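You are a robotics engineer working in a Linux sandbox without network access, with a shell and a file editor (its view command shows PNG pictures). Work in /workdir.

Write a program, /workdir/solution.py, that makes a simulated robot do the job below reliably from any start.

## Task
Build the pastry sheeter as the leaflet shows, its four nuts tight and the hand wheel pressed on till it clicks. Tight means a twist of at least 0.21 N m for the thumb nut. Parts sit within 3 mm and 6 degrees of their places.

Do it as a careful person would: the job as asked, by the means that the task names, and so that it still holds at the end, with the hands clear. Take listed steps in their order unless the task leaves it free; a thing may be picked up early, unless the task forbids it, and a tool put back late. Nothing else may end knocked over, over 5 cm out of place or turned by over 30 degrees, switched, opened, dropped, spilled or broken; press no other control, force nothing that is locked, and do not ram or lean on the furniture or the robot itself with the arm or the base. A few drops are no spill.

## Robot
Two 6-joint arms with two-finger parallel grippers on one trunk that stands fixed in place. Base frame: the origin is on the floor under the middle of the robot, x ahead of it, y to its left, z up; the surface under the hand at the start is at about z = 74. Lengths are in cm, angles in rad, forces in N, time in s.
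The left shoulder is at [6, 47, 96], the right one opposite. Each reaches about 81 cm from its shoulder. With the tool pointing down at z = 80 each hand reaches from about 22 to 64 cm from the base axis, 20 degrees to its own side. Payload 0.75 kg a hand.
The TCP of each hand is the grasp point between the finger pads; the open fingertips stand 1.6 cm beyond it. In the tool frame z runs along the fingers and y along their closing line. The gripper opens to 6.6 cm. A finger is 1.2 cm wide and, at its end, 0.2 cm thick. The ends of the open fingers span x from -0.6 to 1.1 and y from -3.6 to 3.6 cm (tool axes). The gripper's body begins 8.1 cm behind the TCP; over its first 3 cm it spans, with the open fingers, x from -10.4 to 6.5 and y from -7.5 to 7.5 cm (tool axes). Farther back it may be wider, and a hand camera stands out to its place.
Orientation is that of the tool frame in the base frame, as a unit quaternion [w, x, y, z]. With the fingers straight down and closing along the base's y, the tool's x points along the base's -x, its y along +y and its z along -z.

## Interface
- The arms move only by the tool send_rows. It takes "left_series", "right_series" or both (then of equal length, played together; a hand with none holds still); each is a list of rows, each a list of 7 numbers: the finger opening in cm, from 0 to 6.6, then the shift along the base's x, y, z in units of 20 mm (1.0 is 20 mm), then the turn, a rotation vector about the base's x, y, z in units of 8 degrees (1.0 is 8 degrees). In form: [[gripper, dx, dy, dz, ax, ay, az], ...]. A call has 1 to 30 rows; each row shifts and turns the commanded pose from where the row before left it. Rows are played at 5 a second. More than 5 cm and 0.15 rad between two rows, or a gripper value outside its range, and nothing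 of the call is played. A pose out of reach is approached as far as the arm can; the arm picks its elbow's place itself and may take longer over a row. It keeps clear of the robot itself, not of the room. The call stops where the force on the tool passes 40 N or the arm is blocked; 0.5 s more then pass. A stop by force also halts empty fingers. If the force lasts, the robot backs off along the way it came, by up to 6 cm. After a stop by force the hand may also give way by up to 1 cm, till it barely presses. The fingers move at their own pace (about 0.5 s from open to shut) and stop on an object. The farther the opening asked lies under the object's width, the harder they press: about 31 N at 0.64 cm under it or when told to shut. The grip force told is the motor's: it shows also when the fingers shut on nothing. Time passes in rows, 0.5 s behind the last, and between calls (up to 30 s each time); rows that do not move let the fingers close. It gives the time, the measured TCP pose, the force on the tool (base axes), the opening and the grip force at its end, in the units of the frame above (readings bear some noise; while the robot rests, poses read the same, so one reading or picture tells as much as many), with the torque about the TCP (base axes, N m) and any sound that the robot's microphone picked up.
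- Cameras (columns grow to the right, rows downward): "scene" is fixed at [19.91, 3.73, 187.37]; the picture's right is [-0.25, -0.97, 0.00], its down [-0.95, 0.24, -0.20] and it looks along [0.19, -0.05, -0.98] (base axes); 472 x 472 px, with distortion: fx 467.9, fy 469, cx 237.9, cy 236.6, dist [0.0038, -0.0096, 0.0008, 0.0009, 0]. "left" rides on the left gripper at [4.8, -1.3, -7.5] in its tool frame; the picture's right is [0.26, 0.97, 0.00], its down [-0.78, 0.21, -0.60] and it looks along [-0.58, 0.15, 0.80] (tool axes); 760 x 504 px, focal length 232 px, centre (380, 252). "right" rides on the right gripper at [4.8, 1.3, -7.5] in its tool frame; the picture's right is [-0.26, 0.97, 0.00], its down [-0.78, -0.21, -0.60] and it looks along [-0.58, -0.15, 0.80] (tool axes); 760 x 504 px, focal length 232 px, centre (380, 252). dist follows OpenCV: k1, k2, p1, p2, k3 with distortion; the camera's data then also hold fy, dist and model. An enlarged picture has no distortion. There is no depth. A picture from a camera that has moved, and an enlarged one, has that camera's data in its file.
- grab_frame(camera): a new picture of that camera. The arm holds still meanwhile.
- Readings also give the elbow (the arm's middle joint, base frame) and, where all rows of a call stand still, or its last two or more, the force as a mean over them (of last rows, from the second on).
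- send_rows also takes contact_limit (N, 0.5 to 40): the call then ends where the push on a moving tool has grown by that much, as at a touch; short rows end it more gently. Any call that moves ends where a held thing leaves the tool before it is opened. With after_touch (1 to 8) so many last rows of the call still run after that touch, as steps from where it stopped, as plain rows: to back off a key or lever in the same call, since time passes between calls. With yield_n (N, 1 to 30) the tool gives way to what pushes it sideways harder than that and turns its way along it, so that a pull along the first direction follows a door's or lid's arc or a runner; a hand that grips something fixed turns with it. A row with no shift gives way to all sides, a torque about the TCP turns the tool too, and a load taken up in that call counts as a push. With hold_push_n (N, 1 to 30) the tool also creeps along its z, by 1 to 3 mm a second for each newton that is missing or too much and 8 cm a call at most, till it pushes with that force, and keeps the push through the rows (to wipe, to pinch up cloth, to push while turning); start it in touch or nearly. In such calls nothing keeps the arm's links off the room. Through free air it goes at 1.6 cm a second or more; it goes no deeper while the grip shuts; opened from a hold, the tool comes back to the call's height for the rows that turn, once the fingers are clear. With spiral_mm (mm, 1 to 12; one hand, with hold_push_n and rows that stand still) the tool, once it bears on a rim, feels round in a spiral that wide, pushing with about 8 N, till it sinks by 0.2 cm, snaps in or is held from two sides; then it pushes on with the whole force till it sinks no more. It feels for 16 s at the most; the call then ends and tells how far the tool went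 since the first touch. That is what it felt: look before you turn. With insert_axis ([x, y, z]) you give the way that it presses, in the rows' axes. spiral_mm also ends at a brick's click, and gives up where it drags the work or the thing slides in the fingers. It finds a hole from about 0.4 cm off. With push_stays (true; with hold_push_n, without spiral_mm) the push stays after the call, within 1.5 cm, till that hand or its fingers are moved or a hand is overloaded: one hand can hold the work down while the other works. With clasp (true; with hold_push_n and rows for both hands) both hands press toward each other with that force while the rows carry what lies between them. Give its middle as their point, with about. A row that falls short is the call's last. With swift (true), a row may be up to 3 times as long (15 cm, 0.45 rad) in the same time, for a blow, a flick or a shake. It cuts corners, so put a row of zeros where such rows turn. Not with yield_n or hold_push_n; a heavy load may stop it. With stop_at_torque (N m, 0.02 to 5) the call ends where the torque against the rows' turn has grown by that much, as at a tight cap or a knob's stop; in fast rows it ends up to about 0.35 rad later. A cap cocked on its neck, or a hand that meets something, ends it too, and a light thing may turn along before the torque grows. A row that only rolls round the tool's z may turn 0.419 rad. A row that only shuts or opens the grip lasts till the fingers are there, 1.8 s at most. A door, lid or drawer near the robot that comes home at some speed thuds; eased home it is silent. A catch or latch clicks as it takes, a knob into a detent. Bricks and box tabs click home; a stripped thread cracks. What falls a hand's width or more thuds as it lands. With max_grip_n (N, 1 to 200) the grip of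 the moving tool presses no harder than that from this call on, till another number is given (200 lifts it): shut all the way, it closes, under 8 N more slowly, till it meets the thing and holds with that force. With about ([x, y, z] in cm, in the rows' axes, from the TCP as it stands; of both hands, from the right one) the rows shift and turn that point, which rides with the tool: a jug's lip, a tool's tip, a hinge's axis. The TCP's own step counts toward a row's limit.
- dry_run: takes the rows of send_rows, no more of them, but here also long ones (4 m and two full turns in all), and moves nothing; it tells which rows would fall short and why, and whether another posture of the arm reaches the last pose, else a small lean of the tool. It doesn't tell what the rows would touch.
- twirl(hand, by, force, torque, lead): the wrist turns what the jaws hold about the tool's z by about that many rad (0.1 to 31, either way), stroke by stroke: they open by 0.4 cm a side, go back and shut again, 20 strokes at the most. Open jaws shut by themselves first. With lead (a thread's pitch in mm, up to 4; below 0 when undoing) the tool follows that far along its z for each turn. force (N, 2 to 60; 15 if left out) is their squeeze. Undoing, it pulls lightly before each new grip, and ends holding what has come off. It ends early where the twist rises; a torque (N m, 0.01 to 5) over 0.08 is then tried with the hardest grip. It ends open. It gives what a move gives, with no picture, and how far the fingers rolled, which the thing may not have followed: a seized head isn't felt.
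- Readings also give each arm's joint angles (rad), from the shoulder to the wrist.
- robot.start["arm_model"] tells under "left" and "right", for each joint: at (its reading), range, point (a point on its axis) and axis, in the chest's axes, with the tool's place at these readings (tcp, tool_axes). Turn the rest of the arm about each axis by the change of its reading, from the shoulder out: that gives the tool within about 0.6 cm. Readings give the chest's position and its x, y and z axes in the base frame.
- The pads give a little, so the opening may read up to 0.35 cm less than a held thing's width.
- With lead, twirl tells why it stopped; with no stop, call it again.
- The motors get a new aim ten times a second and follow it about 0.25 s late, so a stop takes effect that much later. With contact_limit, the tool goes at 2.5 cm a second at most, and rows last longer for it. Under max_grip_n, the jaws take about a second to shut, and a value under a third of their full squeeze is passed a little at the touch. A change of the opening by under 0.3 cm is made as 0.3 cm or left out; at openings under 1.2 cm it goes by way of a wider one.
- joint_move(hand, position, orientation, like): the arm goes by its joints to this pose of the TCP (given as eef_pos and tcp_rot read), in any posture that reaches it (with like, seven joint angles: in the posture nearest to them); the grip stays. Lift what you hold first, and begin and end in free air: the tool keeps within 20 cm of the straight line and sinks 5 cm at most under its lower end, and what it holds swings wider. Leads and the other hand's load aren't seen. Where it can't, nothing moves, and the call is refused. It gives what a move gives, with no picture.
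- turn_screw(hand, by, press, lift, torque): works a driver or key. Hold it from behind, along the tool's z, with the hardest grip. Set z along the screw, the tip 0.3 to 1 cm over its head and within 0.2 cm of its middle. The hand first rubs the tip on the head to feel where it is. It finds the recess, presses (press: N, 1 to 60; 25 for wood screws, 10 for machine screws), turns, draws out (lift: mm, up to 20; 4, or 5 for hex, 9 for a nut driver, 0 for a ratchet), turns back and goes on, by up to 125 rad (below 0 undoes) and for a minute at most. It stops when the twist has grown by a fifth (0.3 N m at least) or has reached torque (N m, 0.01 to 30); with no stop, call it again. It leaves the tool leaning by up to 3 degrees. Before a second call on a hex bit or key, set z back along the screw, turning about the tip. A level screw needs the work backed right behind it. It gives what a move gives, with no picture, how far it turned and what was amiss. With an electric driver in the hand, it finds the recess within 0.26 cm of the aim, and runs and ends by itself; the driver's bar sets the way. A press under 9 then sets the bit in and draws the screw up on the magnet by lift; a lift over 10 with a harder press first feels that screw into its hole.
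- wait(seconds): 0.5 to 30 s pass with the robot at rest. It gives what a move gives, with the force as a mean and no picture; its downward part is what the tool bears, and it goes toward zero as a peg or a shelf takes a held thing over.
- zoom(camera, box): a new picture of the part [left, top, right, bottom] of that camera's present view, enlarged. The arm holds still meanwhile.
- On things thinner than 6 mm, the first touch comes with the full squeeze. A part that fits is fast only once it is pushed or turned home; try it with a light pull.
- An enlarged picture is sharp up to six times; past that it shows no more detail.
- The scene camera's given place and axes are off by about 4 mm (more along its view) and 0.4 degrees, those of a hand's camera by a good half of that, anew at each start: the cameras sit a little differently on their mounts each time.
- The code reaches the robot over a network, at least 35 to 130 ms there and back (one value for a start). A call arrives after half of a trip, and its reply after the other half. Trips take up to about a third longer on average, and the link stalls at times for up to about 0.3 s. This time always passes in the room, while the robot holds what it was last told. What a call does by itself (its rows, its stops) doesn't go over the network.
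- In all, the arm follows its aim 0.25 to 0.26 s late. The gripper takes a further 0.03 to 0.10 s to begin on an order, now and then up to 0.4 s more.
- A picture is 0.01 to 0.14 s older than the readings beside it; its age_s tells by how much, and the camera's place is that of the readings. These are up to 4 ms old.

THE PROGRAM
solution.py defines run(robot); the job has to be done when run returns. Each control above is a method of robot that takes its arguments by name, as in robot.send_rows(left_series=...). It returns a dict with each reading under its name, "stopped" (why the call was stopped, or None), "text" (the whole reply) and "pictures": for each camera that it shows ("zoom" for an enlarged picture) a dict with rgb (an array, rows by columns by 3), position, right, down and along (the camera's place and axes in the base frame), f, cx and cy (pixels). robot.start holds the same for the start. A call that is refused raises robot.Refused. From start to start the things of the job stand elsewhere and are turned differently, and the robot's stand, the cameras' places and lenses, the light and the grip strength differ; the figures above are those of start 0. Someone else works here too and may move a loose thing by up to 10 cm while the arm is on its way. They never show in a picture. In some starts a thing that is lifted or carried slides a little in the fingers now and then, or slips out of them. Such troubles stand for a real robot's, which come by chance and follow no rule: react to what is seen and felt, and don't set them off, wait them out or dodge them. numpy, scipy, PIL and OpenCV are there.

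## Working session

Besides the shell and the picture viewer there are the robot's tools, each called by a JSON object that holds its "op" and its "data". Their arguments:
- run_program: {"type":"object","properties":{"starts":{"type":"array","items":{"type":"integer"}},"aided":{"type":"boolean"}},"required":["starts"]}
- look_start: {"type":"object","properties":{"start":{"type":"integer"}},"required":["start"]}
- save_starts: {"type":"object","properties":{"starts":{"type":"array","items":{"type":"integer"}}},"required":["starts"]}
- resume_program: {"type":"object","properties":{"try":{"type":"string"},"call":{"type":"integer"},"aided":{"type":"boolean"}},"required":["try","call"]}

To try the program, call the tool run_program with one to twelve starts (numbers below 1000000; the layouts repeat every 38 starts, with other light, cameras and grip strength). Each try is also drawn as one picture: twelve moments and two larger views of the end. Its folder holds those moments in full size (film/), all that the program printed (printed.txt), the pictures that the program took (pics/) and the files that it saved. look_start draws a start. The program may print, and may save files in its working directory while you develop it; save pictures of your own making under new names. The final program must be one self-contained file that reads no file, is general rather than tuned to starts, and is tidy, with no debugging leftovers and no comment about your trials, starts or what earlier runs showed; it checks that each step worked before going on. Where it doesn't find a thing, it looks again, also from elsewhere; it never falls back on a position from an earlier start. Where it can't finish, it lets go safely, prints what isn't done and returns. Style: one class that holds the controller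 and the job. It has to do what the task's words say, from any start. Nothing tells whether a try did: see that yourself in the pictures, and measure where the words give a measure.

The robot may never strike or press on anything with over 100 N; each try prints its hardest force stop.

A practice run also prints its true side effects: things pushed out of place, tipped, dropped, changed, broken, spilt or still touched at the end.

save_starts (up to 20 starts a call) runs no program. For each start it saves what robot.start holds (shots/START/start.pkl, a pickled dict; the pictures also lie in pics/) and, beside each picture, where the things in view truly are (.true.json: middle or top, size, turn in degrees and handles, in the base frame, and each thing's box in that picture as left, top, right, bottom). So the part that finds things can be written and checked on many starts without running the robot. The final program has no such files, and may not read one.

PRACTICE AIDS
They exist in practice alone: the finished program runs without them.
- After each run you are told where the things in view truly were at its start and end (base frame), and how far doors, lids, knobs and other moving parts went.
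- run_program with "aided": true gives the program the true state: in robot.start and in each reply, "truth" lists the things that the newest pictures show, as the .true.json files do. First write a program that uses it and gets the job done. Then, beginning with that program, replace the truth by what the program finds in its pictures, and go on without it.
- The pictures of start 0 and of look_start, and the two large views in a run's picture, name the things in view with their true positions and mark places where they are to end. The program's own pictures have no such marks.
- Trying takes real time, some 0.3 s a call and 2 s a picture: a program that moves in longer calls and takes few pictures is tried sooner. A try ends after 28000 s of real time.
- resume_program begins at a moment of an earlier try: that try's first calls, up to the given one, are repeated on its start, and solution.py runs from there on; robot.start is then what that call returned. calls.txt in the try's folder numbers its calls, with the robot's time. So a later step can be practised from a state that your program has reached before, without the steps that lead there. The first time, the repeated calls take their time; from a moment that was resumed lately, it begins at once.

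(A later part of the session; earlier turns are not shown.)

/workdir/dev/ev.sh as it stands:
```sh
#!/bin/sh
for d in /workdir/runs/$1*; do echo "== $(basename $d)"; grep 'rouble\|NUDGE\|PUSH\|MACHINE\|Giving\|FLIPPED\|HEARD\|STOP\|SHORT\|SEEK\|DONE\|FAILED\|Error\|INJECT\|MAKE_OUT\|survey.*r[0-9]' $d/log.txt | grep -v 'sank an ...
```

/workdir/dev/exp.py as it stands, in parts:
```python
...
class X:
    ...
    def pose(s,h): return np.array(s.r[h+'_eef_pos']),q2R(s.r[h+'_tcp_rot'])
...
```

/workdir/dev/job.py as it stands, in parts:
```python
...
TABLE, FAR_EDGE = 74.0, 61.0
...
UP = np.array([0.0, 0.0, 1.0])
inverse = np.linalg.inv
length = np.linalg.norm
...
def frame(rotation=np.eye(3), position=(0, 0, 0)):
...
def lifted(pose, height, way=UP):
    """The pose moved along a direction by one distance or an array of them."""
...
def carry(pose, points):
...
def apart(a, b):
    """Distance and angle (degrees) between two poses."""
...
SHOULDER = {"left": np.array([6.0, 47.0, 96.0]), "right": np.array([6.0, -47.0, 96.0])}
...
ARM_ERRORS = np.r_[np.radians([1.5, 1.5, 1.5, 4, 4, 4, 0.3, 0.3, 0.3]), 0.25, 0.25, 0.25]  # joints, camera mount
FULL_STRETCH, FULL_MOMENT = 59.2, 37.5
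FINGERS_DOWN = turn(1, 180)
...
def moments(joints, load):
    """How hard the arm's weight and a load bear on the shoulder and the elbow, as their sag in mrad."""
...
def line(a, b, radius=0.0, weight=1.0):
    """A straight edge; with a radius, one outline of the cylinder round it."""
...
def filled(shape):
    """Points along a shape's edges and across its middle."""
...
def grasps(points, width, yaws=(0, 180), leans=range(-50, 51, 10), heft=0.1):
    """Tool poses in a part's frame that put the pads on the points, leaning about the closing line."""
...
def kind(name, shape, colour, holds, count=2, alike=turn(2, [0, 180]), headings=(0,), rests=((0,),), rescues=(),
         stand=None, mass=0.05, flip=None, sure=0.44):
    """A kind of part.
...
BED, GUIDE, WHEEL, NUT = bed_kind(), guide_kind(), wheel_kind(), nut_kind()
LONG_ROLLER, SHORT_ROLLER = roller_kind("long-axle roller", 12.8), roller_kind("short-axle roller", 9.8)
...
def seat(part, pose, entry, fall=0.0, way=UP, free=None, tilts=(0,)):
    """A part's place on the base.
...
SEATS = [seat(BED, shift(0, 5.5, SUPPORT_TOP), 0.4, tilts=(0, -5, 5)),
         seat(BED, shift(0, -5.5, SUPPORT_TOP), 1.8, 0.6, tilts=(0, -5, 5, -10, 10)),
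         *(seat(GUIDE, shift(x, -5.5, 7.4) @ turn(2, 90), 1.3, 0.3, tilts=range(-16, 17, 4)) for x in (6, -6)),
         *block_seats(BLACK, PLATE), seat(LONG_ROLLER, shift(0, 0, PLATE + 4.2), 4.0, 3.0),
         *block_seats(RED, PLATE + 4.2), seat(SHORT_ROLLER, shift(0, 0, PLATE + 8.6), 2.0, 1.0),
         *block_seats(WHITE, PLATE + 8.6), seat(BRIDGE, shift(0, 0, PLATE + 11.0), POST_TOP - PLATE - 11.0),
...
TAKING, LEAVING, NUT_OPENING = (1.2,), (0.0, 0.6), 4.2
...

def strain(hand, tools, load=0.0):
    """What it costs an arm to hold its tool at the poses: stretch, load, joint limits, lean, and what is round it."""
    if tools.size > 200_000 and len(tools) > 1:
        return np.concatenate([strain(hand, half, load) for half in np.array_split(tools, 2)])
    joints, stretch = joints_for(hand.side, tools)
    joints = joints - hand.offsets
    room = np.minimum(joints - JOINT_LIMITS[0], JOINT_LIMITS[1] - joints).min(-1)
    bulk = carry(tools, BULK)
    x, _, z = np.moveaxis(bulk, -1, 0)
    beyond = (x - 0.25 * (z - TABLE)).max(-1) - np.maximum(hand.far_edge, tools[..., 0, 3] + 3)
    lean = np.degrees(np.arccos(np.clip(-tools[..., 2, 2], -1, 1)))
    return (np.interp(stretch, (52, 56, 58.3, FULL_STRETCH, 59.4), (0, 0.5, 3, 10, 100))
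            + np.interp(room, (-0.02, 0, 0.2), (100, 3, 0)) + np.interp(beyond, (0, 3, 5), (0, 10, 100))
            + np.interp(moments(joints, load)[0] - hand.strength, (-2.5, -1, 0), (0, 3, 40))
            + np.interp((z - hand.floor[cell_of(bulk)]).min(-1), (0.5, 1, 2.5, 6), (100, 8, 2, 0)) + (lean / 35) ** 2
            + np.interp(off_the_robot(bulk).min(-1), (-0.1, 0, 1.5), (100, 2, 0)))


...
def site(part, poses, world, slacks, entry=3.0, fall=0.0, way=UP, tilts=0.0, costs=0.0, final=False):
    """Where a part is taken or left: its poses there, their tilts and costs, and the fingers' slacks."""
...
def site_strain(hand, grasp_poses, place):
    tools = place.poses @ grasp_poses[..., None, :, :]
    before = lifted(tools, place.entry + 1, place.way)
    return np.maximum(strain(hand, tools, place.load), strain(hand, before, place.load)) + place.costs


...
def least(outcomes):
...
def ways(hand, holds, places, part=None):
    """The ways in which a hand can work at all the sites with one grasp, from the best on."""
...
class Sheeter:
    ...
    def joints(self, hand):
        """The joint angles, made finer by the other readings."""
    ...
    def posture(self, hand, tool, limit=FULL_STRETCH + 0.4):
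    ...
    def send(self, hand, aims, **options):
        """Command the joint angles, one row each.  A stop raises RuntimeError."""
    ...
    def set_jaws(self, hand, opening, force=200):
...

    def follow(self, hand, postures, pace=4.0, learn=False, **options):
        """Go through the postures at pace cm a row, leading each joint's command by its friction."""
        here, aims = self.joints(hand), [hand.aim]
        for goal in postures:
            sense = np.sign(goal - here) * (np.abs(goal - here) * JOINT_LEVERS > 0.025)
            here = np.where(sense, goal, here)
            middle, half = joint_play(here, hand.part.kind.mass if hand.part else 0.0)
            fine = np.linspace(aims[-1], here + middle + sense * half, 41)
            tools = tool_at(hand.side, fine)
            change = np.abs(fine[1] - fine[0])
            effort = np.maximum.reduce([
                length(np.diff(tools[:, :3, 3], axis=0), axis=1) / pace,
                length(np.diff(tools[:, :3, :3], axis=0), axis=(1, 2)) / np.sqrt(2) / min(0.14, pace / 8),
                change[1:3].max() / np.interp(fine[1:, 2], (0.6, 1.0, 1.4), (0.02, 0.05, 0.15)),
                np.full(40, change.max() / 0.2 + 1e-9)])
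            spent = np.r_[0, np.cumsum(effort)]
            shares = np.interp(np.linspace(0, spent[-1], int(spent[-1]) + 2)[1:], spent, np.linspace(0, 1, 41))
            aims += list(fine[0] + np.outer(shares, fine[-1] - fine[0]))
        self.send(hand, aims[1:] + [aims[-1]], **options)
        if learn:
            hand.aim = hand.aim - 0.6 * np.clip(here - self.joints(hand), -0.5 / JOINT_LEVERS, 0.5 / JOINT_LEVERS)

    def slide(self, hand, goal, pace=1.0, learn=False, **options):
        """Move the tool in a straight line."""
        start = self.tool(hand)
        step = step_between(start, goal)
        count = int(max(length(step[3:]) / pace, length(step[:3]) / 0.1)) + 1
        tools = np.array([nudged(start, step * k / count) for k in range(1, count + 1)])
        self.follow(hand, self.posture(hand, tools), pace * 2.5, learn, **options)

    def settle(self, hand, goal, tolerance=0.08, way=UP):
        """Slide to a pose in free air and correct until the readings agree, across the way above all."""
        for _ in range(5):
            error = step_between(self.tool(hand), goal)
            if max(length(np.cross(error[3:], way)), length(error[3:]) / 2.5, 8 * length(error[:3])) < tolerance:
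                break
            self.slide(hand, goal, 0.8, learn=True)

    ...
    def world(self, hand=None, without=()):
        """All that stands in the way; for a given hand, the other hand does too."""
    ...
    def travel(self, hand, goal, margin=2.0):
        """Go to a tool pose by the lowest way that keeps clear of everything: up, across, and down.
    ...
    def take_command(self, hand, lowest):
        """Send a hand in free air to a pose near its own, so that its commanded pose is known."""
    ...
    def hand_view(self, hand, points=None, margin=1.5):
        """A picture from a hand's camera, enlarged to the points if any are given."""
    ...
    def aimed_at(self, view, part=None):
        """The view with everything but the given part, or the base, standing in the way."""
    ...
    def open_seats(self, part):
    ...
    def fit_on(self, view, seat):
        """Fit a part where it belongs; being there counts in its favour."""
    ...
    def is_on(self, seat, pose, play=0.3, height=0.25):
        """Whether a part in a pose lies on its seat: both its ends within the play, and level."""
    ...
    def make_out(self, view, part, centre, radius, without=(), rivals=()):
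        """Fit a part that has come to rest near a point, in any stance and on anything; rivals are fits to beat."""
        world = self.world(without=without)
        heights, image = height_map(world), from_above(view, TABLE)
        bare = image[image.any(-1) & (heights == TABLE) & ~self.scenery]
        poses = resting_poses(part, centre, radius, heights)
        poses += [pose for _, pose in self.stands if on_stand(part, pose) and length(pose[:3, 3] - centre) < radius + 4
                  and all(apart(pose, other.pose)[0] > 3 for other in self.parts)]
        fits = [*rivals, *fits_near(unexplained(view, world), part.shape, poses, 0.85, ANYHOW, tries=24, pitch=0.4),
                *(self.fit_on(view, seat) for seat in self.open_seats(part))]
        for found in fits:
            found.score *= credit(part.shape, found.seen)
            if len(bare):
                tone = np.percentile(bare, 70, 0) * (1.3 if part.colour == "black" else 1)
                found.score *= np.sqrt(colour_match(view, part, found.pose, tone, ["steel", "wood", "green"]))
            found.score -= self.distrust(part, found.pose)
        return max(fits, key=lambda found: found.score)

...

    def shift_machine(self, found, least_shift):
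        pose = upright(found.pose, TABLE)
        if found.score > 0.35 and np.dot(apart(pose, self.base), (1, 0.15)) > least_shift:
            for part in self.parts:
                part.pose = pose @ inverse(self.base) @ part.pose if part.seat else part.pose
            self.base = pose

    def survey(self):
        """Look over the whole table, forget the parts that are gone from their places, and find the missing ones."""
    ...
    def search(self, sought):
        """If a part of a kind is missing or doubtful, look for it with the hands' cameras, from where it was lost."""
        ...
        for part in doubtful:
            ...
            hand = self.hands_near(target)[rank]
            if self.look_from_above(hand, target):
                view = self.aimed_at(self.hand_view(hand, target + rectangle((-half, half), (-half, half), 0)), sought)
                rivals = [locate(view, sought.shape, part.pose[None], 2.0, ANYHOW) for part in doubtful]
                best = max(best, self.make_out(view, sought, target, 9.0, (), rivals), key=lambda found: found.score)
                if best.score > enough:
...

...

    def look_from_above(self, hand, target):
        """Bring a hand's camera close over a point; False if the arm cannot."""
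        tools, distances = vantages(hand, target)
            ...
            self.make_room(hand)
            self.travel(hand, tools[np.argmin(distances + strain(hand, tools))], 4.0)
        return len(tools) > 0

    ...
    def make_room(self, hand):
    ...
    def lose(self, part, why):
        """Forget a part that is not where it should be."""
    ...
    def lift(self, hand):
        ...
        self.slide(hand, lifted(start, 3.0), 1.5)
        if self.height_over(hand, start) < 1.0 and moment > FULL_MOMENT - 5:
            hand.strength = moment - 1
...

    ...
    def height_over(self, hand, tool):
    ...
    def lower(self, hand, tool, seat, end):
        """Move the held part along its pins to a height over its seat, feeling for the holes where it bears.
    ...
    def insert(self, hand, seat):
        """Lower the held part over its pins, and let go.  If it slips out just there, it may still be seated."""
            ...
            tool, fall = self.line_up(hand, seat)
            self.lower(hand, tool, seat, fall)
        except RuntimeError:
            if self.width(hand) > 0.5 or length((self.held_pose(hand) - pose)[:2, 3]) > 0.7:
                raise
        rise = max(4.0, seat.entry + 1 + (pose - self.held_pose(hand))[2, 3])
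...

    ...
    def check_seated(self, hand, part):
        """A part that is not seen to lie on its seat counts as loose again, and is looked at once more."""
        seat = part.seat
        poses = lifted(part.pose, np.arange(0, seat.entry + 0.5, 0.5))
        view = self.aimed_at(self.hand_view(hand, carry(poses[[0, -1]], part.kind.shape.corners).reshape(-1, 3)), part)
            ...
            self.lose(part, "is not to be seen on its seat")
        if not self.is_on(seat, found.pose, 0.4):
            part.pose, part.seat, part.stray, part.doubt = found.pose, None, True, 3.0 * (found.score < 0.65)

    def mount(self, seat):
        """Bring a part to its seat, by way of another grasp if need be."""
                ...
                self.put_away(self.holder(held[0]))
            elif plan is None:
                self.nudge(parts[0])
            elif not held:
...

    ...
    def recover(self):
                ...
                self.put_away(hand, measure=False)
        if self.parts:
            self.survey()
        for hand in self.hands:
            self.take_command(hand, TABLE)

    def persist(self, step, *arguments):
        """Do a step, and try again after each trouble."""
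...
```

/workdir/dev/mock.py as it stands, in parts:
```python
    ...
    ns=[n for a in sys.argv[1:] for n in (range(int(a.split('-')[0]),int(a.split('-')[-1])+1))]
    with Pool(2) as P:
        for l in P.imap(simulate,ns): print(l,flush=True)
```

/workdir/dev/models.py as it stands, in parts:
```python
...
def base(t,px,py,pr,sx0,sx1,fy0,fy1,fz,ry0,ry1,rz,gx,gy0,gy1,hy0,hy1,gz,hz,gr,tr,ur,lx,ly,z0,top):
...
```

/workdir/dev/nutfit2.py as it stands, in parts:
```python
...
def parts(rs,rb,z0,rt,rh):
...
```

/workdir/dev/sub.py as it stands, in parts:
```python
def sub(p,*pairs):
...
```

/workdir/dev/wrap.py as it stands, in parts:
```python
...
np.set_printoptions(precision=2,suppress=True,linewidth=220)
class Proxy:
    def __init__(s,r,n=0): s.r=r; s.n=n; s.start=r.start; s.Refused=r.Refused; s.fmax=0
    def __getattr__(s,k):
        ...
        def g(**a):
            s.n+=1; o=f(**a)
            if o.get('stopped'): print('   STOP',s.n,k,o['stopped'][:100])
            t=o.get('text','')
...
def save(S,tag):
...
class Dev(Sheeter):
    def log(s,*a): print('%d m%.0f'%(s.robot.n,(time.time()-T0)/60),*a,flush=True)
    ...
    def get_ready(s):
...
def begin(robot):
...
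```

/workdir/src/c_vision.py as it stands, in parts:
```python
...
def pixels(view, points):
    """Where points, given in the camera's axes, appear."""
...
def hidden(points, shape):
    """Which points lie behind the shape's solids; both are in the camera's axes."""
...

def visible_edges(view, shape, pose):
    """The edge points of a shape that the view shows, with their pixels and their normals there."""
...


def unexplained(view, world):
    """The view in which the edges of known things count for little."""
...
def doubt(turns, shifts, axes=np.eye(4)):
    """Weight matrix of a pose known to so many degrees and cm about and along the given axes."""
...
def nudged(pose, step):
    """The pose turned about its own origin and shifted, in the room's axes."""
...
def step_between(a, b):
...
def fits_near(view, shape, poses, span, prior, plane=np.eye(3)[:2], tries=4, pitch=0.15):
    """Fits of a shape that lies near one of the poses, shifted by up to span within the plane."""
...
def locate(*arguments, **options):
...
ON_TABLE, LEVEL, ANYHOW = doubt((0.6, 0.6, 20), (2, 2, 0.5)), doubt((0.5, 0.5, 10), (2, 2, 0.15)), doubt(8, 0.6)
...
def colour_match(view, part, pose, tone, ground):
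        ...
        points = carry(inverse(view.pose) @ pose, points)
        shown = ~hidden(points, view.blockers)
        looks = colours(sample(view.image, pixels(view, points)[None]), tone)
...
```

View /workdir/pics/m.png

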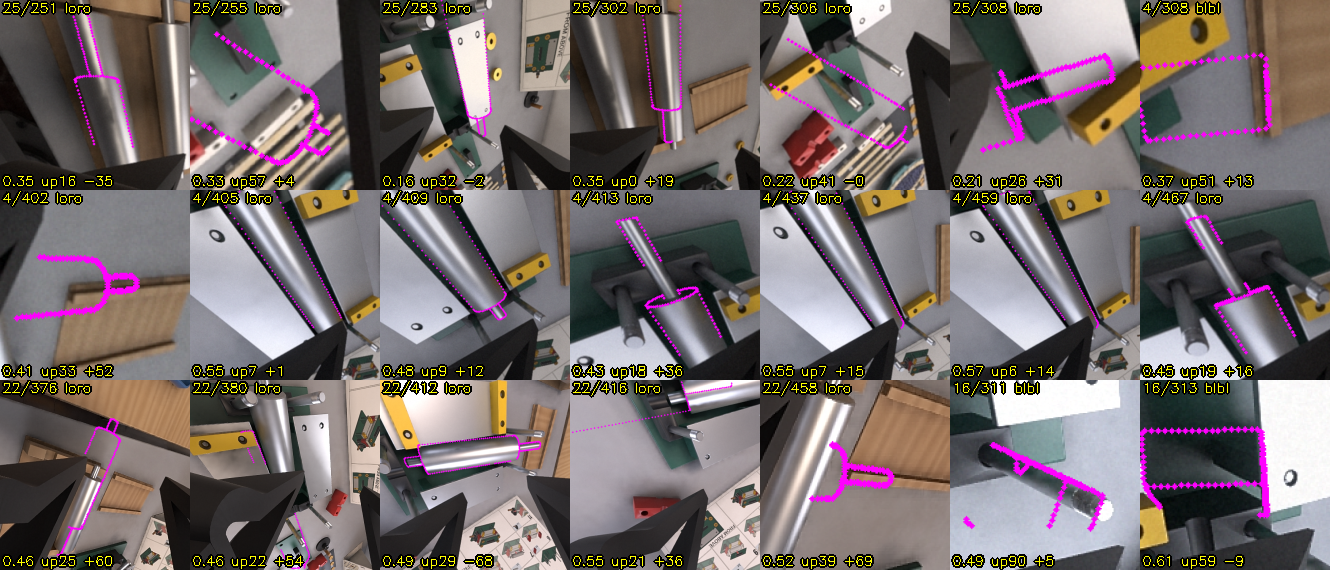

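```bash
cd /workdir/dev && export OMP_NUM_THREADS=1 OPENBLAS_NUM_THREADS=1 && cat > e.py <<'E'
from sub import sub
sub('a_geometry.py',('FULL_STRETCH, FULL_MOMENT = 59.2, 37.5','FULL_STRETCH, SAFE_MOMENT, FULL_MOMENT = 59.2, 32.3, 36.5'))
sub('c_vision.py',
('''def visible_edges(''','''def in_sight(view, points):
    """Which points, given in the camera's axes, the view shows."""
    places = pixels(view, points)
    return (points[:, 2] > 2) & ((places > 0) & (places < view.size)).all(1) & ~hidden(points, view.blockers)


def visible_edges('''),
('shown = ~hidden(points, view.blockers)','shown = in_sight(view, points)'))
sub('d_planning.py',
('def strain(hand, tools, load=0.0):','def strain(hand, tools, load=0.0, lifts=True):'),
('strain(hand, half, load)','strain(hand, half, load, lifts)'),
('''    lean = np.degrees(np.arccos(np.clip(-tools[..., 2, 2], -1, 1)))
''','''    lean, moment = np.degrees(np.arccos(np.clip(-tools[..., 2, 2], -1, 1))), moments(joints, load)[0]
'''),
('''            + np.interp(moments(joints, load)[0] - hand.strength, (-2.5, -1, 0), (0, 3, 40))
''','''            + np.interp(moment - SAFE_MOMENT, (-1, 5), (0, 6)) + lifts * np.interp(moment - hand.strength, (-1, 0), (0, 40))
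'''),
('''    before = lifted(tools, place.entry + 1, place.way)
    return np.maximum(strain(hand, tools, place.load), strain(hand, before, place.load)) + place.costs''',
'''    there, before = (strain(hand, lifted(tools, height, place.way), place.load, place.slacks is TAKING)
                     for height in (0, place.entry + 1))
    return np.maximum(there, before) + place.costs'''))
sub('e_motion.py',
('''    def slide(self, hand, goal, pace=1.0, learn=False, **options):
        """Move the tool in a straight line."""
        start = self.tool(hand)
        step = step_between(start, goal)
''','''    def overtaxed(self, hand):
        """Whether the shoulder may be too weak to raise the held part at this reach."""
        return bool(hand.part) and moments(self.joints(hand), hand.part.kind.mass)[0] > SAFE_MOMENT

    def eased(self, hand, goal):
        """A goal that is not meant to lift, sunk and tilted a little so that an overtaxed shoulder need not rise."""
        if not self.overtaxed(hand) or (goal - self.tool(hand))[2, 3] > 1.5:
            return goal
        axis = np.cross(UP, goal[:3, 3] - SHOULDER[hand.side])
        goals = np.array([nudged(goal, step) for step in np.linspace(0, np.r_[0.04 * axis / length(axis), -0.4 * UP], 30)])
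        return goals[min(np.sum(self.posture(hand, goals)[:, 1] < self.joints(hand)[1]), len(goals) - 1)]

    def slide(self, hand, goal, pace=1.0, learn=False):
        """Move the tool in a straight line."""
        start = self.tool(hand)
        step = step_between(start, self.eased(hand, goal))
'''),
('pace * 2.5, learn, **options)','pace * 2.5, learn)'),
('def follow(self, hand, postures, pace=4.0, learn=False, **options):','def follow(self, hand, postures, pace=4.0, learn=False):'),
('self.send(hand, aims[1:] + [aims[-1]], **options)','self.send(hand, aims[1:] + [aims[-1]])'),
('''            error = step_between(self.tool(hand), goal)
            if max(''','''            error = step_between(self.tool(hand), self.eased(hand, goal))
            if max('''))
sub('f_looking.py',
('''        fits = [*rivals, *fits_near(unexplained(view, world), part.shape, poses, 0.85, ANYHOW, tries=24, pitch=0.4),
                *(self.fit_on(view, seat) for seat in self.open_seats(part))]
''','''        fits = fits_near(unexplained(view, world), part.shape, poses, 0.85, ANYHOW, tries=24, pitch=0.4)
        for found in fits:
            shown = in_sight(view, carry(inverse(view.pose) @ found.pose, filled(part.shape)))
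            found.score *= np.interp(shown.mean(), (0.3, 0.7), (0.5, 1))
        fits += [*rivals, *(self.fit_on(view, seat) for seat in self.open_seats(part))]
'''),
('''            if self.look_from_above(hand, target):
''','''            if self.look_from_above(hand, target, 3 * sought.shape.bounds[0, 3]):
'''),
('''                best = max(best, self.make_out(''','''                for part, found in zip(doubtful, rivals):
                    found.score += 0.12 * (found.score > sought.sure and apart(part.pose, found.pose)[0] < 1.5)
                best = max(best, self.make_out('''),
('def look_from_above(self, hand, target):','def look_from_above(self, hand, target, distance=0.0):'),
('"""Bring a hand\'s camera close over a point; False','"""Bring a hand\'s camera over a point, at about a distance; False'),
('np.argmin(distances + strain(hand, tools))','np.argmin(np.abs(distances - distance) + strain(hand, tools))'))
sub('h_job.py',
('''        if self.height_over(hand, start) < 1.0 and moment > FULL_MOMENT - 5:''','''        if self.height_over(hand, start) < 1.0 and moment > SAFE_MOMENT - 1:'''),
('''            self.lower(hand, tool, seat, fall)
''','''            self.lower(hand, tool, seat, fall)
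            if seat.kind is LONG_ROLLER:
                self.settle(hand, lifted(tool, fall))
'''),
(('''        seat = part.seat
        poses = lifted''','''        if not self.is_on(seat, found.pose, 0.4)'''),'''        seat, shape = part.seat, part.kind.shape
        poses = lifted(part.pose, np.arange(0, seat.entry + 0.5, 0.5))
        for afar in (False, True):
            if afar:
                self.look_from_above(hand, part.pose[:3, 3], 3 * shape.bounds[0, 3])
            view = self.aimed_at(self.hand_view(hand, carry(poses[[0, -1]], shape.corners).reshape(-1, 3)), part)
            found = max(self.fit_on(view, seat), locate(view, shape, poses, 0.3, doubt(3, 0.4)),
                        key=lambda found: found.score)
            if found.score >= part.kind.sure:
                break
        else:
            self.lose(part, "is not to be seen on its seat")
'''),
('''    def mount(self, seat):''','''    def coax(self, part, seat):
        """Set the fingertips on a part that has caught just over its seat, and draw it towards its lower end."""
        rest, top = self.base @ seat.pose, part.kind.shape.corners[:16, 2].max()
        spot = frame(rest[:3, :3], part.pose[:3, 3] + top * UP)
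        place = site(NUT, spot[None], self.world(without=[part]), (0.0,))
        touches = grasps([(x, 0, 0.7) for x in (-1.6, 1.6)], 1.4, leans=range(-30, 31, 10))
        way = least(next(ways(hand, touches, [place]), None) for hand in self.hands)
        if way is None:
            self.lose(part, "is out of reach")
        hand, tool = way.hand, spot @ way.grasp.pose
        self.make_room(hand)
        self.set_jaws(hand, way.grasp.width)
        self.travel(hand, lifted(tool, 2.0))
        self.settle(hand, lifted(tool, 1.0), 0.15)
        self.slide(hand, lifted(tool, -0.7), 0.6)
        self.slide(hand, lifted(lifted(tool, -0.7), -1.2 * np.sign(part.pose[2, 0]), part.pose[:3, 0]), 0.4)
        self.slide(hand, lifted(tool, seat.entry + 1), 1.5)
        part.pose, part.seat = rest, seat
        self.check_seated(hand, part)

    def mount(self, seat):'''),
('''            elif plan is None:
                self.nudge''','''            elif plan is None and length((parts[0].pose - self.base @ seat.pose)[:2, 3]) < 1.5:
                self.coax(parts[0], seat)
            elif plan is None:
                self.nudge'''),
('''        if self.parts:
            self.survey()
        for hand in self.hands:
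            self.take_command(hand, TABLE)
''','''        if not any(self.overtaxed(hand) for hand in self.hands):
            if self.parts:
                self.survey()
            for hand in self.hands:
                self.take_command(hand, TABLE)
'''))
sub('/workdir/dev/wrap.py',
('''            s.n+=1; o=f(**a)
''','''            if time.time()-T0>60*CAP[0]: print('FAILED time cap'); raise KeyError('cap')
            s.n+=1; o=f(**a)
'''),('class Proxy:','CAP=[130]\nclass Proxy:'),
('''    def shift_machine(s''','''    def coax(s,part,seat):
        s.log('NUDGE coax',part.kind.name); super().coax(part,seat)
    def shift_machine(s'''))
E
python e.py && ../mk.sh && sed -n '/^def filled/,/^def /p;/^def lifted/,/^def /p;/^def apart/,/^def /p;/^def clearance/,/^def /p' job.py | grep -v '^$' ; grep -n "pace\b.*options\|slide(.*=.*)" job.py | grep -v learn
```

```text
def lifted(pose, height, way=UP):
    """The pose moved along a direction by one distance or an array of them."""
    moved = pose + np.zeros(np.shape(height) + (1, 1))
    moved[..., :3, 3] += np.multiply.outer(height, way)
    return moved
def carry(pose, points):
def apart(a, b):
    """Distance and angle (degrees) between two poses."""
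    step = to_vector(inverse(a) @ b)
    return length(step[3:]), np.degrees(length(step[:3]))
def pointing_down(direction):
def filled(shape):
    """Points along a shape's edges and across its middle."""
    return np.r_[shape.dots, shape.dots * (1, 0.33, 1)]
def depth_outside(points, planes):
def clearance(shape, poses, world, care=3.0, floor=TABLE):
    """The gap between the shape at each pose and the world's solids, the table or the robot, at most care."""
    dots = carry(poses, shape.dots)
    gaps = np.minimum(np.minimum(dots[..., 2] - floor, off_the_robot(dots)), care)
    low, high = dots.min((0, 1)) - care, dots.max((0, 1)) + care
    middles, radii = world.bounds[:, :3], world.bounds[:, 3]
    near = length(middles - np.clip(middles, low, high), axis=1) < radii
    if near.any():
        inside = dots[..., 2] < world.corners[:, 2].max() + care
        gaps[inside] = np.minimum(gaps[inside], depth_outside(dots[inside], world.planes[near]))
    gaps = gaps.min(1)
    others = world.dots[((world.dots > low) & (world.dots < high)).all(1)][::2]
    if len(others):
        local = carry(inverse(poses), others).reshape(-1, 3)
        gaps = np.minimum(gaps, depth_outside(local, shape.planes).reshape(len(poses), -1).min(1))
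    return gaps
# ---------------------------------------------------------------- the sheeter
PLATE, SUPPORT_TOP, THREAD_FOOT, POST_TOP = 1.3, 6.9, 12.9, 14.25
THREAD_LENGTH, PITCH = 0.75, 0.125
FINE_LEANS = range(-50, 51, 5)
POSTS = list(product((8.8, -8.8), (2.8, -2.8)))
def sheeter_base():
```

```bash
cd /workdir/dev && export OMP_NUM_THREADS=1 OPENBLAS_NUM_THREADS=1 && cat > main_quick.py <<'E'
import os; os.environ['OMP_NUM_THREADS']=os.environ['OPENBLAS_NUM_THREADS']='1'
import sys; sys.path.insert(0,'/workdir/dev')
from wrap import *
CAP[0]=35
class Off(Dev):
    def settle(s,hand,goal,*a,**k):
        if sys._getframe(1).f_code.co_name=='insert' and os.getcwd().endswith(OFF): goal=lifted(goal,0.4,s.base[:3,0]); s.log('INJECT offset')
        super().settle(hand,goal,*a,**k)
OFF=('start20','start25')
def run(robot):
    s,resumed=begin(robot); s.__class__=Off
    try:
        s.get_ready(); s.persist(s.fetch_ahead)
        for seat in SEATS[:13]+SEATS[17:]+SEATS[13:17]: s.persist(s.mount,seat)
        save(s,'end'); s.log('DONE cpu %.0f'%time.process_time())
    except Exception: traceback.print_exc(file=sys.stdout); s.log('FAILED cpu %.0f'%time.process_time())
E
cp main_quick.py ../solution.py; SHOW=14 python mock.py 22 32 | cut -c1-700; sed -i 's/with Pool(2) as P/with Pool(int(os.environ.get("NP",2))) as P/' mock.py; (NP=1 nohup nice -n 19 python mock.py 0-37 > mock_all.txt 2>&1 &)
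```

```text
22 ok 25s 123M (50,1)-93: 0dobe c23 l-6.0/+30 tilt5 | 3dogu c22 r+0.0/+39~ >T(28,8) l+0.0/-10 | 6loro c15 l+0.0/+10 | 13thnu c15 r+0.0/+20 STROKE30/2.2 | 15thnu c15 l+0.0/-20 STROKE20/2.1
32 ok 30s 120M (52,0)79: 1dobe c22 l-1.5/+10 >Ar+4.5/-40 | 2dogu c24 r+0.0/+0* >T(28,1) l-1.0/+40 tilt16 | 3dogu c20 r-2.0/-15 tilt16 d59.1 | 6loro c17 l+1.5/-10 | 13thnu c15 l+0.0/+15 STROKE20/2.5 | 14thnu c15 l+0.0/-25 STROKE30/1.1 | 16thnu c15 r+0.0/-20 STROKE20/1.8 | 17hawh c16 r+2.7/+20~ >Al+0.0/+50
```

{"op": "run_program", "data": {"starts": [22,25,32,20]}}

```text
start 22: the program ran to its end; ended at 1127 s after 752 calls; force stops 1, the hardest at 40 N; side effects: none; picture: runs/044_start22/film.png
truly, at the start (base frame, cm): sheeter base middle [50.1, 1.2, 81.1], turned -93.0 degrees; black bearing block middle [43.3, -14.9, 76.1], turned -86.0 degrees; black bearing block middle [33.7, -19.0, 76.1], turned 94.0 degrees; red bearing block middle [63.3, -15.7, 76.2], turned 141.0 degrees; red bearing block middle [50.2, -43.5, 76.2], turned -86.0 degrees; white bearing block middle [34.5, -33.6, 75.2], turned -79.0 degrees; white bearing block middle [30.8, -39.9, 75.2], turned -61.0 degrees; long-axle roller middle [30.9, 26.6, 77.0], turned 169.0 degrees; short-axle roller middle [38.6, 26.6, 77.0], turned 169.0 degrees; steel dough bed middle [49.5, 29.0, 75.4], turned -101.0 degrees; yellow dough guide middle [72.1, -26.3, 74.9], turned -121.0 degrees; steel dough bed middle [58.3, 27.2, 75.4], turned -101.0 degrees; yellow dough guide middle [56.9, -16.3, 74.9], turned -7.0 degrees; bridge plate middle [45.5, -30.0, 75.5], turned -90.0 degrees; thumb nut middle [35.3, 9.9, 74.7], turned -99.0 degrees; thumb nut middle [30.5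, 1.8, 74.7], turned 69.0 degrees
truly, at the end (base frame, cm): sheeter base middle [50.1, 1.2, 81.1], turned -93.0 degrees; black bearing block middle [50.5, 10.1, 77.5], turned -93.0 degrees; black bearing block middle [49.5, -7.6, 77.5], turned -93.0 degrees; red bearing block middle [49.5, -7.5, 81.8], turned 87.0 degrees; white bearing block middle [49.5, -7.5, 85.2], turned 87.0 degrees; long-axle roller middle [49.9, -0.1, 79.6], turned -3.0 degrees; short-axle roller middle [50.0, 1.3, 84.0], turned 177.0 degrees; steel dough bed middle [55.5, 1.0, 81.2], turned 87.0 degrees; yellow dough guide middle [45.0, 7.5, 82.4], turned -93.0 degrees; steel dough bed middle [44.6, 1.5, 81.2], turned -93.0 degrees; yellow dough guide middle [44.2, -4.4, 82.4], turned -93.0 degrees; bridge plate middle [50.1, 1.3, 87.9], turned -93.0 degrees; thumb nut middle [53.3, 9.9, 88.5], turned -28.0 degrees; thumb nut middle [52.4, -7.7, 88.5], turned 10.0 degrees; thumb nut middle [46.8, -7.4, 88.5], turned 121.0 degrees; thumb nut middle [47.7, 10.2, 88.5], turned -21.0 degrees

start 25: the program ran to its end; ended at 1078 s after 748 calls; force stops 0; side effects: none; picture: runs/044_start25/film.png
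truly, at the start (base frame, cm): sheeter base middle [37.9, 1.9, 81.1], turned -94.0 degrees; black bearing block middle [28.9, -13.2, 76.1], turned -88.0 degrees; black bearing block middle [25.3, -17.4, 76.1], turned -91.0 degrees; red bearing block middle [28.5, -22.2, 76.2], turned -78.0 degrees; red bearing block middle [26.9, -28.2, 76.2], turned -92.0 degrees; white bearing block middle [28.8, -33.0, 75.2], turned -93.0 degrees; white bearing block middle [38.7, -38.8, 75.2], turned -86.0 degrees; long-axle roller middle [25.9, 30.7, 77.0], turned 178.0 degrees; short-axle roller middle [33.5, 32.0, 77.0], turned 178.0 degrees; steel dough bed middle [43.1, 27.3, 75.4], turned -81.0 degrees; yellow dough guide middle [51.0, -30.7, 74.9], turned -42.0 degrees; steel dough bed middle [52.0, 28.7, 75.4], turned -81.0 degrees; yellow dough guide middle [53.0, -22.7, 74.9], turned 29.0 degrees; bridge plate middle [39.2, -21.7, 75.5], turned -91.0 degrees; thumb nut middle [53.6, 3.7, 74.7], turned 48.0 degrees; thumb nut middle [54.5, -3.3, 74.7], turned 173.0 degrees
truly, at the end (base frame, cm): sheeter base middle [37.9, 1.9, 81.1], turned -94.0 degrees; black bearing block middle [37.1, -6.9, 77.5], turned -95.0 degrees; black bearing block middle [38.6, 10.8, 77.5], turned 86.0 degrees; red bearing block middle [37.1, -6.8, 81.8], turned -95.0 degrees; red bearing block middle [38.6, 10.7, 81.8], turned 86.0 degrees; white bearing block middle [38.6, 10.7, 85.2], turned -94.0 degrees; white bearing block middle [37.1, -6.9, 85.2], turned -96.0 degrees; long-axle roller middle [37.7, 0.4, 79.6], turned 175.0 degrees; short-axle roller middle [37.9, 1.8, 84.0], turned -5.0 degrees; steel dough bed middle [43.4, 1.5, 81.2], turned 85.0 degrees; yellow dough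 guide middle [31.9, -3.7, 82.4], turned -94.0 degrees; steel dough bed middle [32.4, 2.3, 81.2], turned -95.0 degrees; yellow dough guide middle [32.8, 8.2, 82.4], turned 85.0 degrees; bridge plate middle [37.8, 1.9, 87.9], turned -95.0 degrees; thumb nut middle [41.4, 10.5, 88.5], turned 8.0 degrees; thumb nut middle [35.8, 10.9, 88.5], turned 175.0 degrees

start 32: the program ran to its end; ended at 1156 s after 768 calls; force stops 5, the hardest at 40 N; side effects: none; picture: runs/044_start32/film.png
truly, at the start (base frame, cm): sheeter base middle [52.1, 0.5, 81.1], turned 79.0 degrees; black bearing block middle [32.5, -7.6, 76.1], turned -93.0 degrees; black bearing block middle [32.4, -18.6, 76.1], turned 83.0 degrees; red bearing block middle [31.6, -28.2, 76.2], turned -82.0 degrees; red bearing block middle [32.7, -32.7, 76.2], turned -85.0 degrees; white bearing block middle [31.4, -37.0, 75.2], turned -85.0 degrees; white bearing block middle [35.7, -43.4, 75.2], turned 98.0 degrees; long-axle roller middle [30.8, 24.5, 77.0], turned 171.0 degrees; short-axle roller middle [38.6, 24.7, 77.0], turned 171.0 degrees; steel dough bed middle [49.4, 26.9, 75.4], turned -89.0 degrees; yellow dough guide middle [55.8, -39.3, 74.9], turned 167.0 degrees; steel dough bed middle [58.4, 27.1, 75.4], turned -89.0 degrees; yellow dough guide middle [55.0, -28.8, 74.9], turned 110.0 degrees; bridge plate middle [44.3, -29.4, 75.5], turned -90.0 degrees; thumb nut middle [36.1, 9.2, 74.7], turned -130.0 degrees; thumb nut middle [37.0, 1.0, 74.7], turned 39.0 degrees
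truly, at the end (base frame, cm): sheeter base middle [52.1, 0.5, 81.1], turned 79.0 degrees; black bearing block middle [53.8, 9.2, 77.5], turned -101.0 degrees; black bearing block middle [50.5, -8.3, 77.5], turned -101.0 degrees; red bearing block middle [50.5, -8.3, 81.8], turned 79.0 degrees; red bearing block middle [53.8, 9.2, 81.8], turned 79.0 degrees; white bearing block middle [50.5, -8.2, 85.2], turned 80.0 degrees; white bearing block middle [53.8, 9.1, 85.2], turned -101.0 degrees; long-axle roller middle [52.5, 2.1, 79.6], turned 169.0 degrees; short-axle roller middle [52.1, 0.3, 84.0], turned -11.0 degrees; steel dough bed middle [46.6, 1.5, 81.2], turned -101.0 degrees; yellow dough guide middle [58.5, 5.4, 82.4], turned -101.0 degrees; steel dough bed middle [57.5, -0.5, 81.2], turned -100.0 degrees; yellow dough guide middle [56.5, -6.4, 82.4], turned 80.0 degrees; bridge plate middle [52.1, 0.4, 87.9], turned 79.0 degrees; thumb nut middle [56.5, 8.6, 88.5], turned -74.0 degrees; thumb nut middle [53.2, -8.7, 88.5], turned -27.0 degrees

start 20: the program ran to its end; ended at 1103 s after 746 calls; force stops 1, the hardest at 40 N; side effects: none; picture: runs/044_start20/film.png
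truly, at the start (base frame, cm): sheeter base middle [42.0, 2.5, 81.1], turned -90.0 degrees; black bearing block middle [27.3, -12.2, 76.1], turned -76.0 degrees; black bearing block middle [29.0, -18.4, 76.1], turned -102.0 degrees; red bearing block middle [27.2, -23.1, 76.2], turned -90.0 degrees; red bearing block middle [30.8, -30.9, 76.2], turned -72.0 degrees; white bearing block middle [39.1, -11.8, 75.2], turned 98.0 degrees; white bearing block middle [26.7, -35.9, 75.2], turned -92.0 degrees; long-axle roller middle [27.1, 29.2, 77.0], turned -173.0 degrees; short-axle roller middle [34.5, 31.7, 77.0], turned -173.0 degrees; steel dough bed middle [47.4, 30.9, 75.4], turned -77.0 degrees; yellow dough guide middle [56.1, -8.2, 74.9], turned 36.0 degrees; steel dough bed middle [56.2, 32.9, 75.4], turned -77.0 degrees; yellow dough guide middle [55.3, -20.4, 74.9], turned -51.0 degrees; bridge plate middle [40.5, -25.0, 75.5], turned -90.0 degrees; thumb nut middle [46.9, 17.8, 74.7], turned -167.0 degrees; thumb nut middle [56.8, -2.3, 74.7], turned 87.0 degrees
truly, at the end (base frame, cm): sheeter base middle [42.0, 2.5, 81.1], turned -90.0 degrees; black bearing block middle [41.9, 11.4, 77.5], turned -90.0 degrees; black bearing block middle [42.1, -6.3, 77.5], turned -89.0 degrees; red bearing block middle [42.1, -6.3, 81.8], turned 91.0 degrees; red bearing block middle [41.9, 11.4, 81.8], turned 90.0 degrees; white bearing block middle [41.9, 11.3, 85.2], turned 90.0 degrees; white bearing block middle [42.1, -6.3, 85.2], turned 90.0 degrees; long-axle roller middle [42.0, 1.1, 79.6], turned -179.0 degrees; short-axle roller middle [42.0, 2.5, 84.0], turned 1.0 degrees; steel dough bed middle [47.5, 2.5, 81.2], turned -90.0 degrees; yellow dough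 guide middle [36.5, 8.4, 82.4], turned 90.0 degrees; steel dough bed middle [36.5, 2.4, 81.2], turned -90.0 degrees; yellow dough guide middle [36.5, -3.5, 82.4], turned -90.0 degrees; bridge plate middle [42.0, 2.4, 87.9], turned -90.0 degrees; thumb nut middle [39.2, -6.3, 88.5], turned -175.0 degrees; thumb nut middle [39.2, 11.3, 88.5], turned 60.0 degrees
```

```bash
cd /workdir && dev/ev.sh $(ls runs | tail -1 | cut -c1-3) 100 28; cut -c1-60 dev/mock_all.txt | grep -v " ok "; wc -l dev/mock_all.txt
```

```text
== 044_start20
293 m10 INJECT offset
297 m10 NUDGE coax long-axle roller
304 m11 NUDGE coax long-axle roller
446 MAKE_OUT white blo r3 sc 0.71 n 159 at [ 40. -12.4 78.3] up 86/175 2s
452 MAKE_OUT white blo r3 sc 0.69 n 106 at [ 41.7 -13.4 78.9] up 89/179 2s
Trouble: the white block was not between the fingers
477 m16 survey whbl(44,-12)r0
483 MAKE_OUT white blo r3 sc 0.93= n 122 at [ 44.2 -12. 74.1] up 2/91 2s
505 MAKE_OUT white blo r3 sc 0.85= n 190 at [28.1 -2. 73.9] up 0/90 2s
584 SEEK [ 0.4 10.6 -0.2] [0. 0.6 0.2]
STOP 585 row 2 (right hand): the force on the tool passed its limit at 40 N (the readings are from
HEARD 585 heard: snap
585 SEEK [ 1. 10.9 1.5] [-0.9 1.3 0.7]
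694 SEEK [ 1. 0.7 -6.2] [ 0.3 -0.3 0.2]
Trouble: the thumb nut has missed its pins
717 SEEK [ 2.1 0.1 -5.9] [ 1.8 -1.1 2.3]
Trouble: the thumb nut has missed its pins
746 m29 DONE cpu 146
== 044_start22
176 MAKE_OUT dough gui r3 sc 0.91= n 137 at [28.4 5.7 73.7] up 2/88 1s
451 SEEK [ -0.3 -2. -13.3] [ 0.7 -0.3 1.4]
566 SEEK [ 1.5 11.2 12.9] [-3. 2.8 -0.4]
567 SEEK [-1. 5.1 4.6] [-1.8 0.7 -0.4]
STOP 568 row 2 (right hand): the force on the tool passed its limit at 40 N (the readings are from
568 SEEK [12.8 5.6 11.6] [-0.5 -0.1 -1. ]
569 SEEK [-0.1 0.1 0.1] [-0.1 -1.2 -3.4]
570 SEEK [-0.3 0.3 -0.2] [-0. -0.4 1. ]
Trouble: the hand wheel does not click
HEARD 621 heard: snap
621 SEEK [-0.5 20.6 1. ] [-2.1 1.4 -2.7]
658 SEEK [-0.8 0.6 -5.5] [0.3 0.3 0.3]
752 m35 DONE cpu 102
== 044_start25
77 SEEK [-2.1 2.7 -5.6] [-0.5 0.4 -0. ]
268 MAKE_OUT long-axle r9 sc 0.62= n 100 at [26. 32.4 76.8] up 0/90 8s
271 MAKE_OUT long-axle r3 sc 0.69= n 148 at [26.1 32.3 76.9] up 10/90 2s
292 m9 INJECT offset
297 m9 NUDGE coax long-axle roller
305 m10 NUDGE coax long-axle roller
337 SEEK [ 1. -2.5 -86. ] [ 0.8 -0.4 -0. ]
446 SEEK [ -0.4 -0.2 -13.1] [ 0.3 -0.1 -1.3]
Trouble: the fingers do not get round the white block
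526 SEEK [ -0.7 0.5 -10.9] [ 0.5 -2.6 -0.2]
604 MAKE_OUT hand whee r3 sc 0.53= n 212 at [ 44.1 -24.5 74.6] up 1/89 3s
HEARD 628 heard: snap
628 SEEK [-0.1 21.1 -0. ] [-1.8 0.7 -1.6]
744 SEEK [ 1.4 -1.2 -6.1] [ 0.8 -0.2 -0.3]
748 m27 DONE cpu 129
== 044_start32
203 SEEK [-2.8 1.8 -7.5] [ 0. -0.2 -1.6]
380 SEEK [ -0.6 -0.8 -68.7] [ 0.6 -1.1 -0. ]
479 MAKE_OUT white blo r3 sc 0.58 n 143 at [75.2 18.8 78.1] up 94/176 2s
FLIPPED white block
Trouble: the white block was not between the fingers
506 m17 survey whbl(32,-37)r0
511 MAKE_OUT white blo r3 sc 0.93= n 170 at [ 31.5 -37.1 74. ] up 0/90 2s
STOP 612 row 2 (left hand): the force on the tool passed its limit at 40 N (the readings are from 
612 SEEK [ -1.8 -20.8 -0.5] [1. 0.3 0.6]
STOP 613 row 2 (left hand): the force on the tool passed its limit at 40 N (the readings are from 
613 SEEK [ 0.2 -0.3 -0.1] [ 0.9 0.2 -0.2]
STOP 614 row 2 (left hand): the force on the tool passed its limit at 40 N (the readings are from 
614 SEEK [-0.2 -0.2 0.1] [1. 0.2 0. ]
STOP 615 row 2 (left hand): the force on the tool passed its limit at 40 N (the readings are from 
615 SEEK [-0.1 -0.3 0.2] [0.9 0.3 0.1]
STOP 616 row 2 (left hand): the force on the tool passed its limit at 40 N (the readings are from 
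616 SEEK [ 0.3 -0.4 -0.1] [ 0.8 0.4 -0. ]
Trouble: the hand wheel does not click
HEARD 639 heard: snap
639 SEEK [ -3.3 -24.4 -0.9] [ 0.9 -0.2 1.7]
674 SEEK [-0.7 2. -5.9] [ 0.1 -0.4 -0.1]
764 SEEK [ 0.3 -1.3 -5.9] [ 0.8 -0.2 0.6]
768 m31 DONE cpu 113
9 BAD 39s 141M (52,-15)-3: 0dobe c19 l-6.0/+20 >Ar+0.0/-30 |
23 BAD 28s 141M (47,13)-7: 17hawh c0 FAIL no arm reaches the
29 BAD 55s 141M (43,6)-1: 4blbl c35 r+0.0/+0 >T(31,-7) l+0.0
38 dev/mock_all.txt
```

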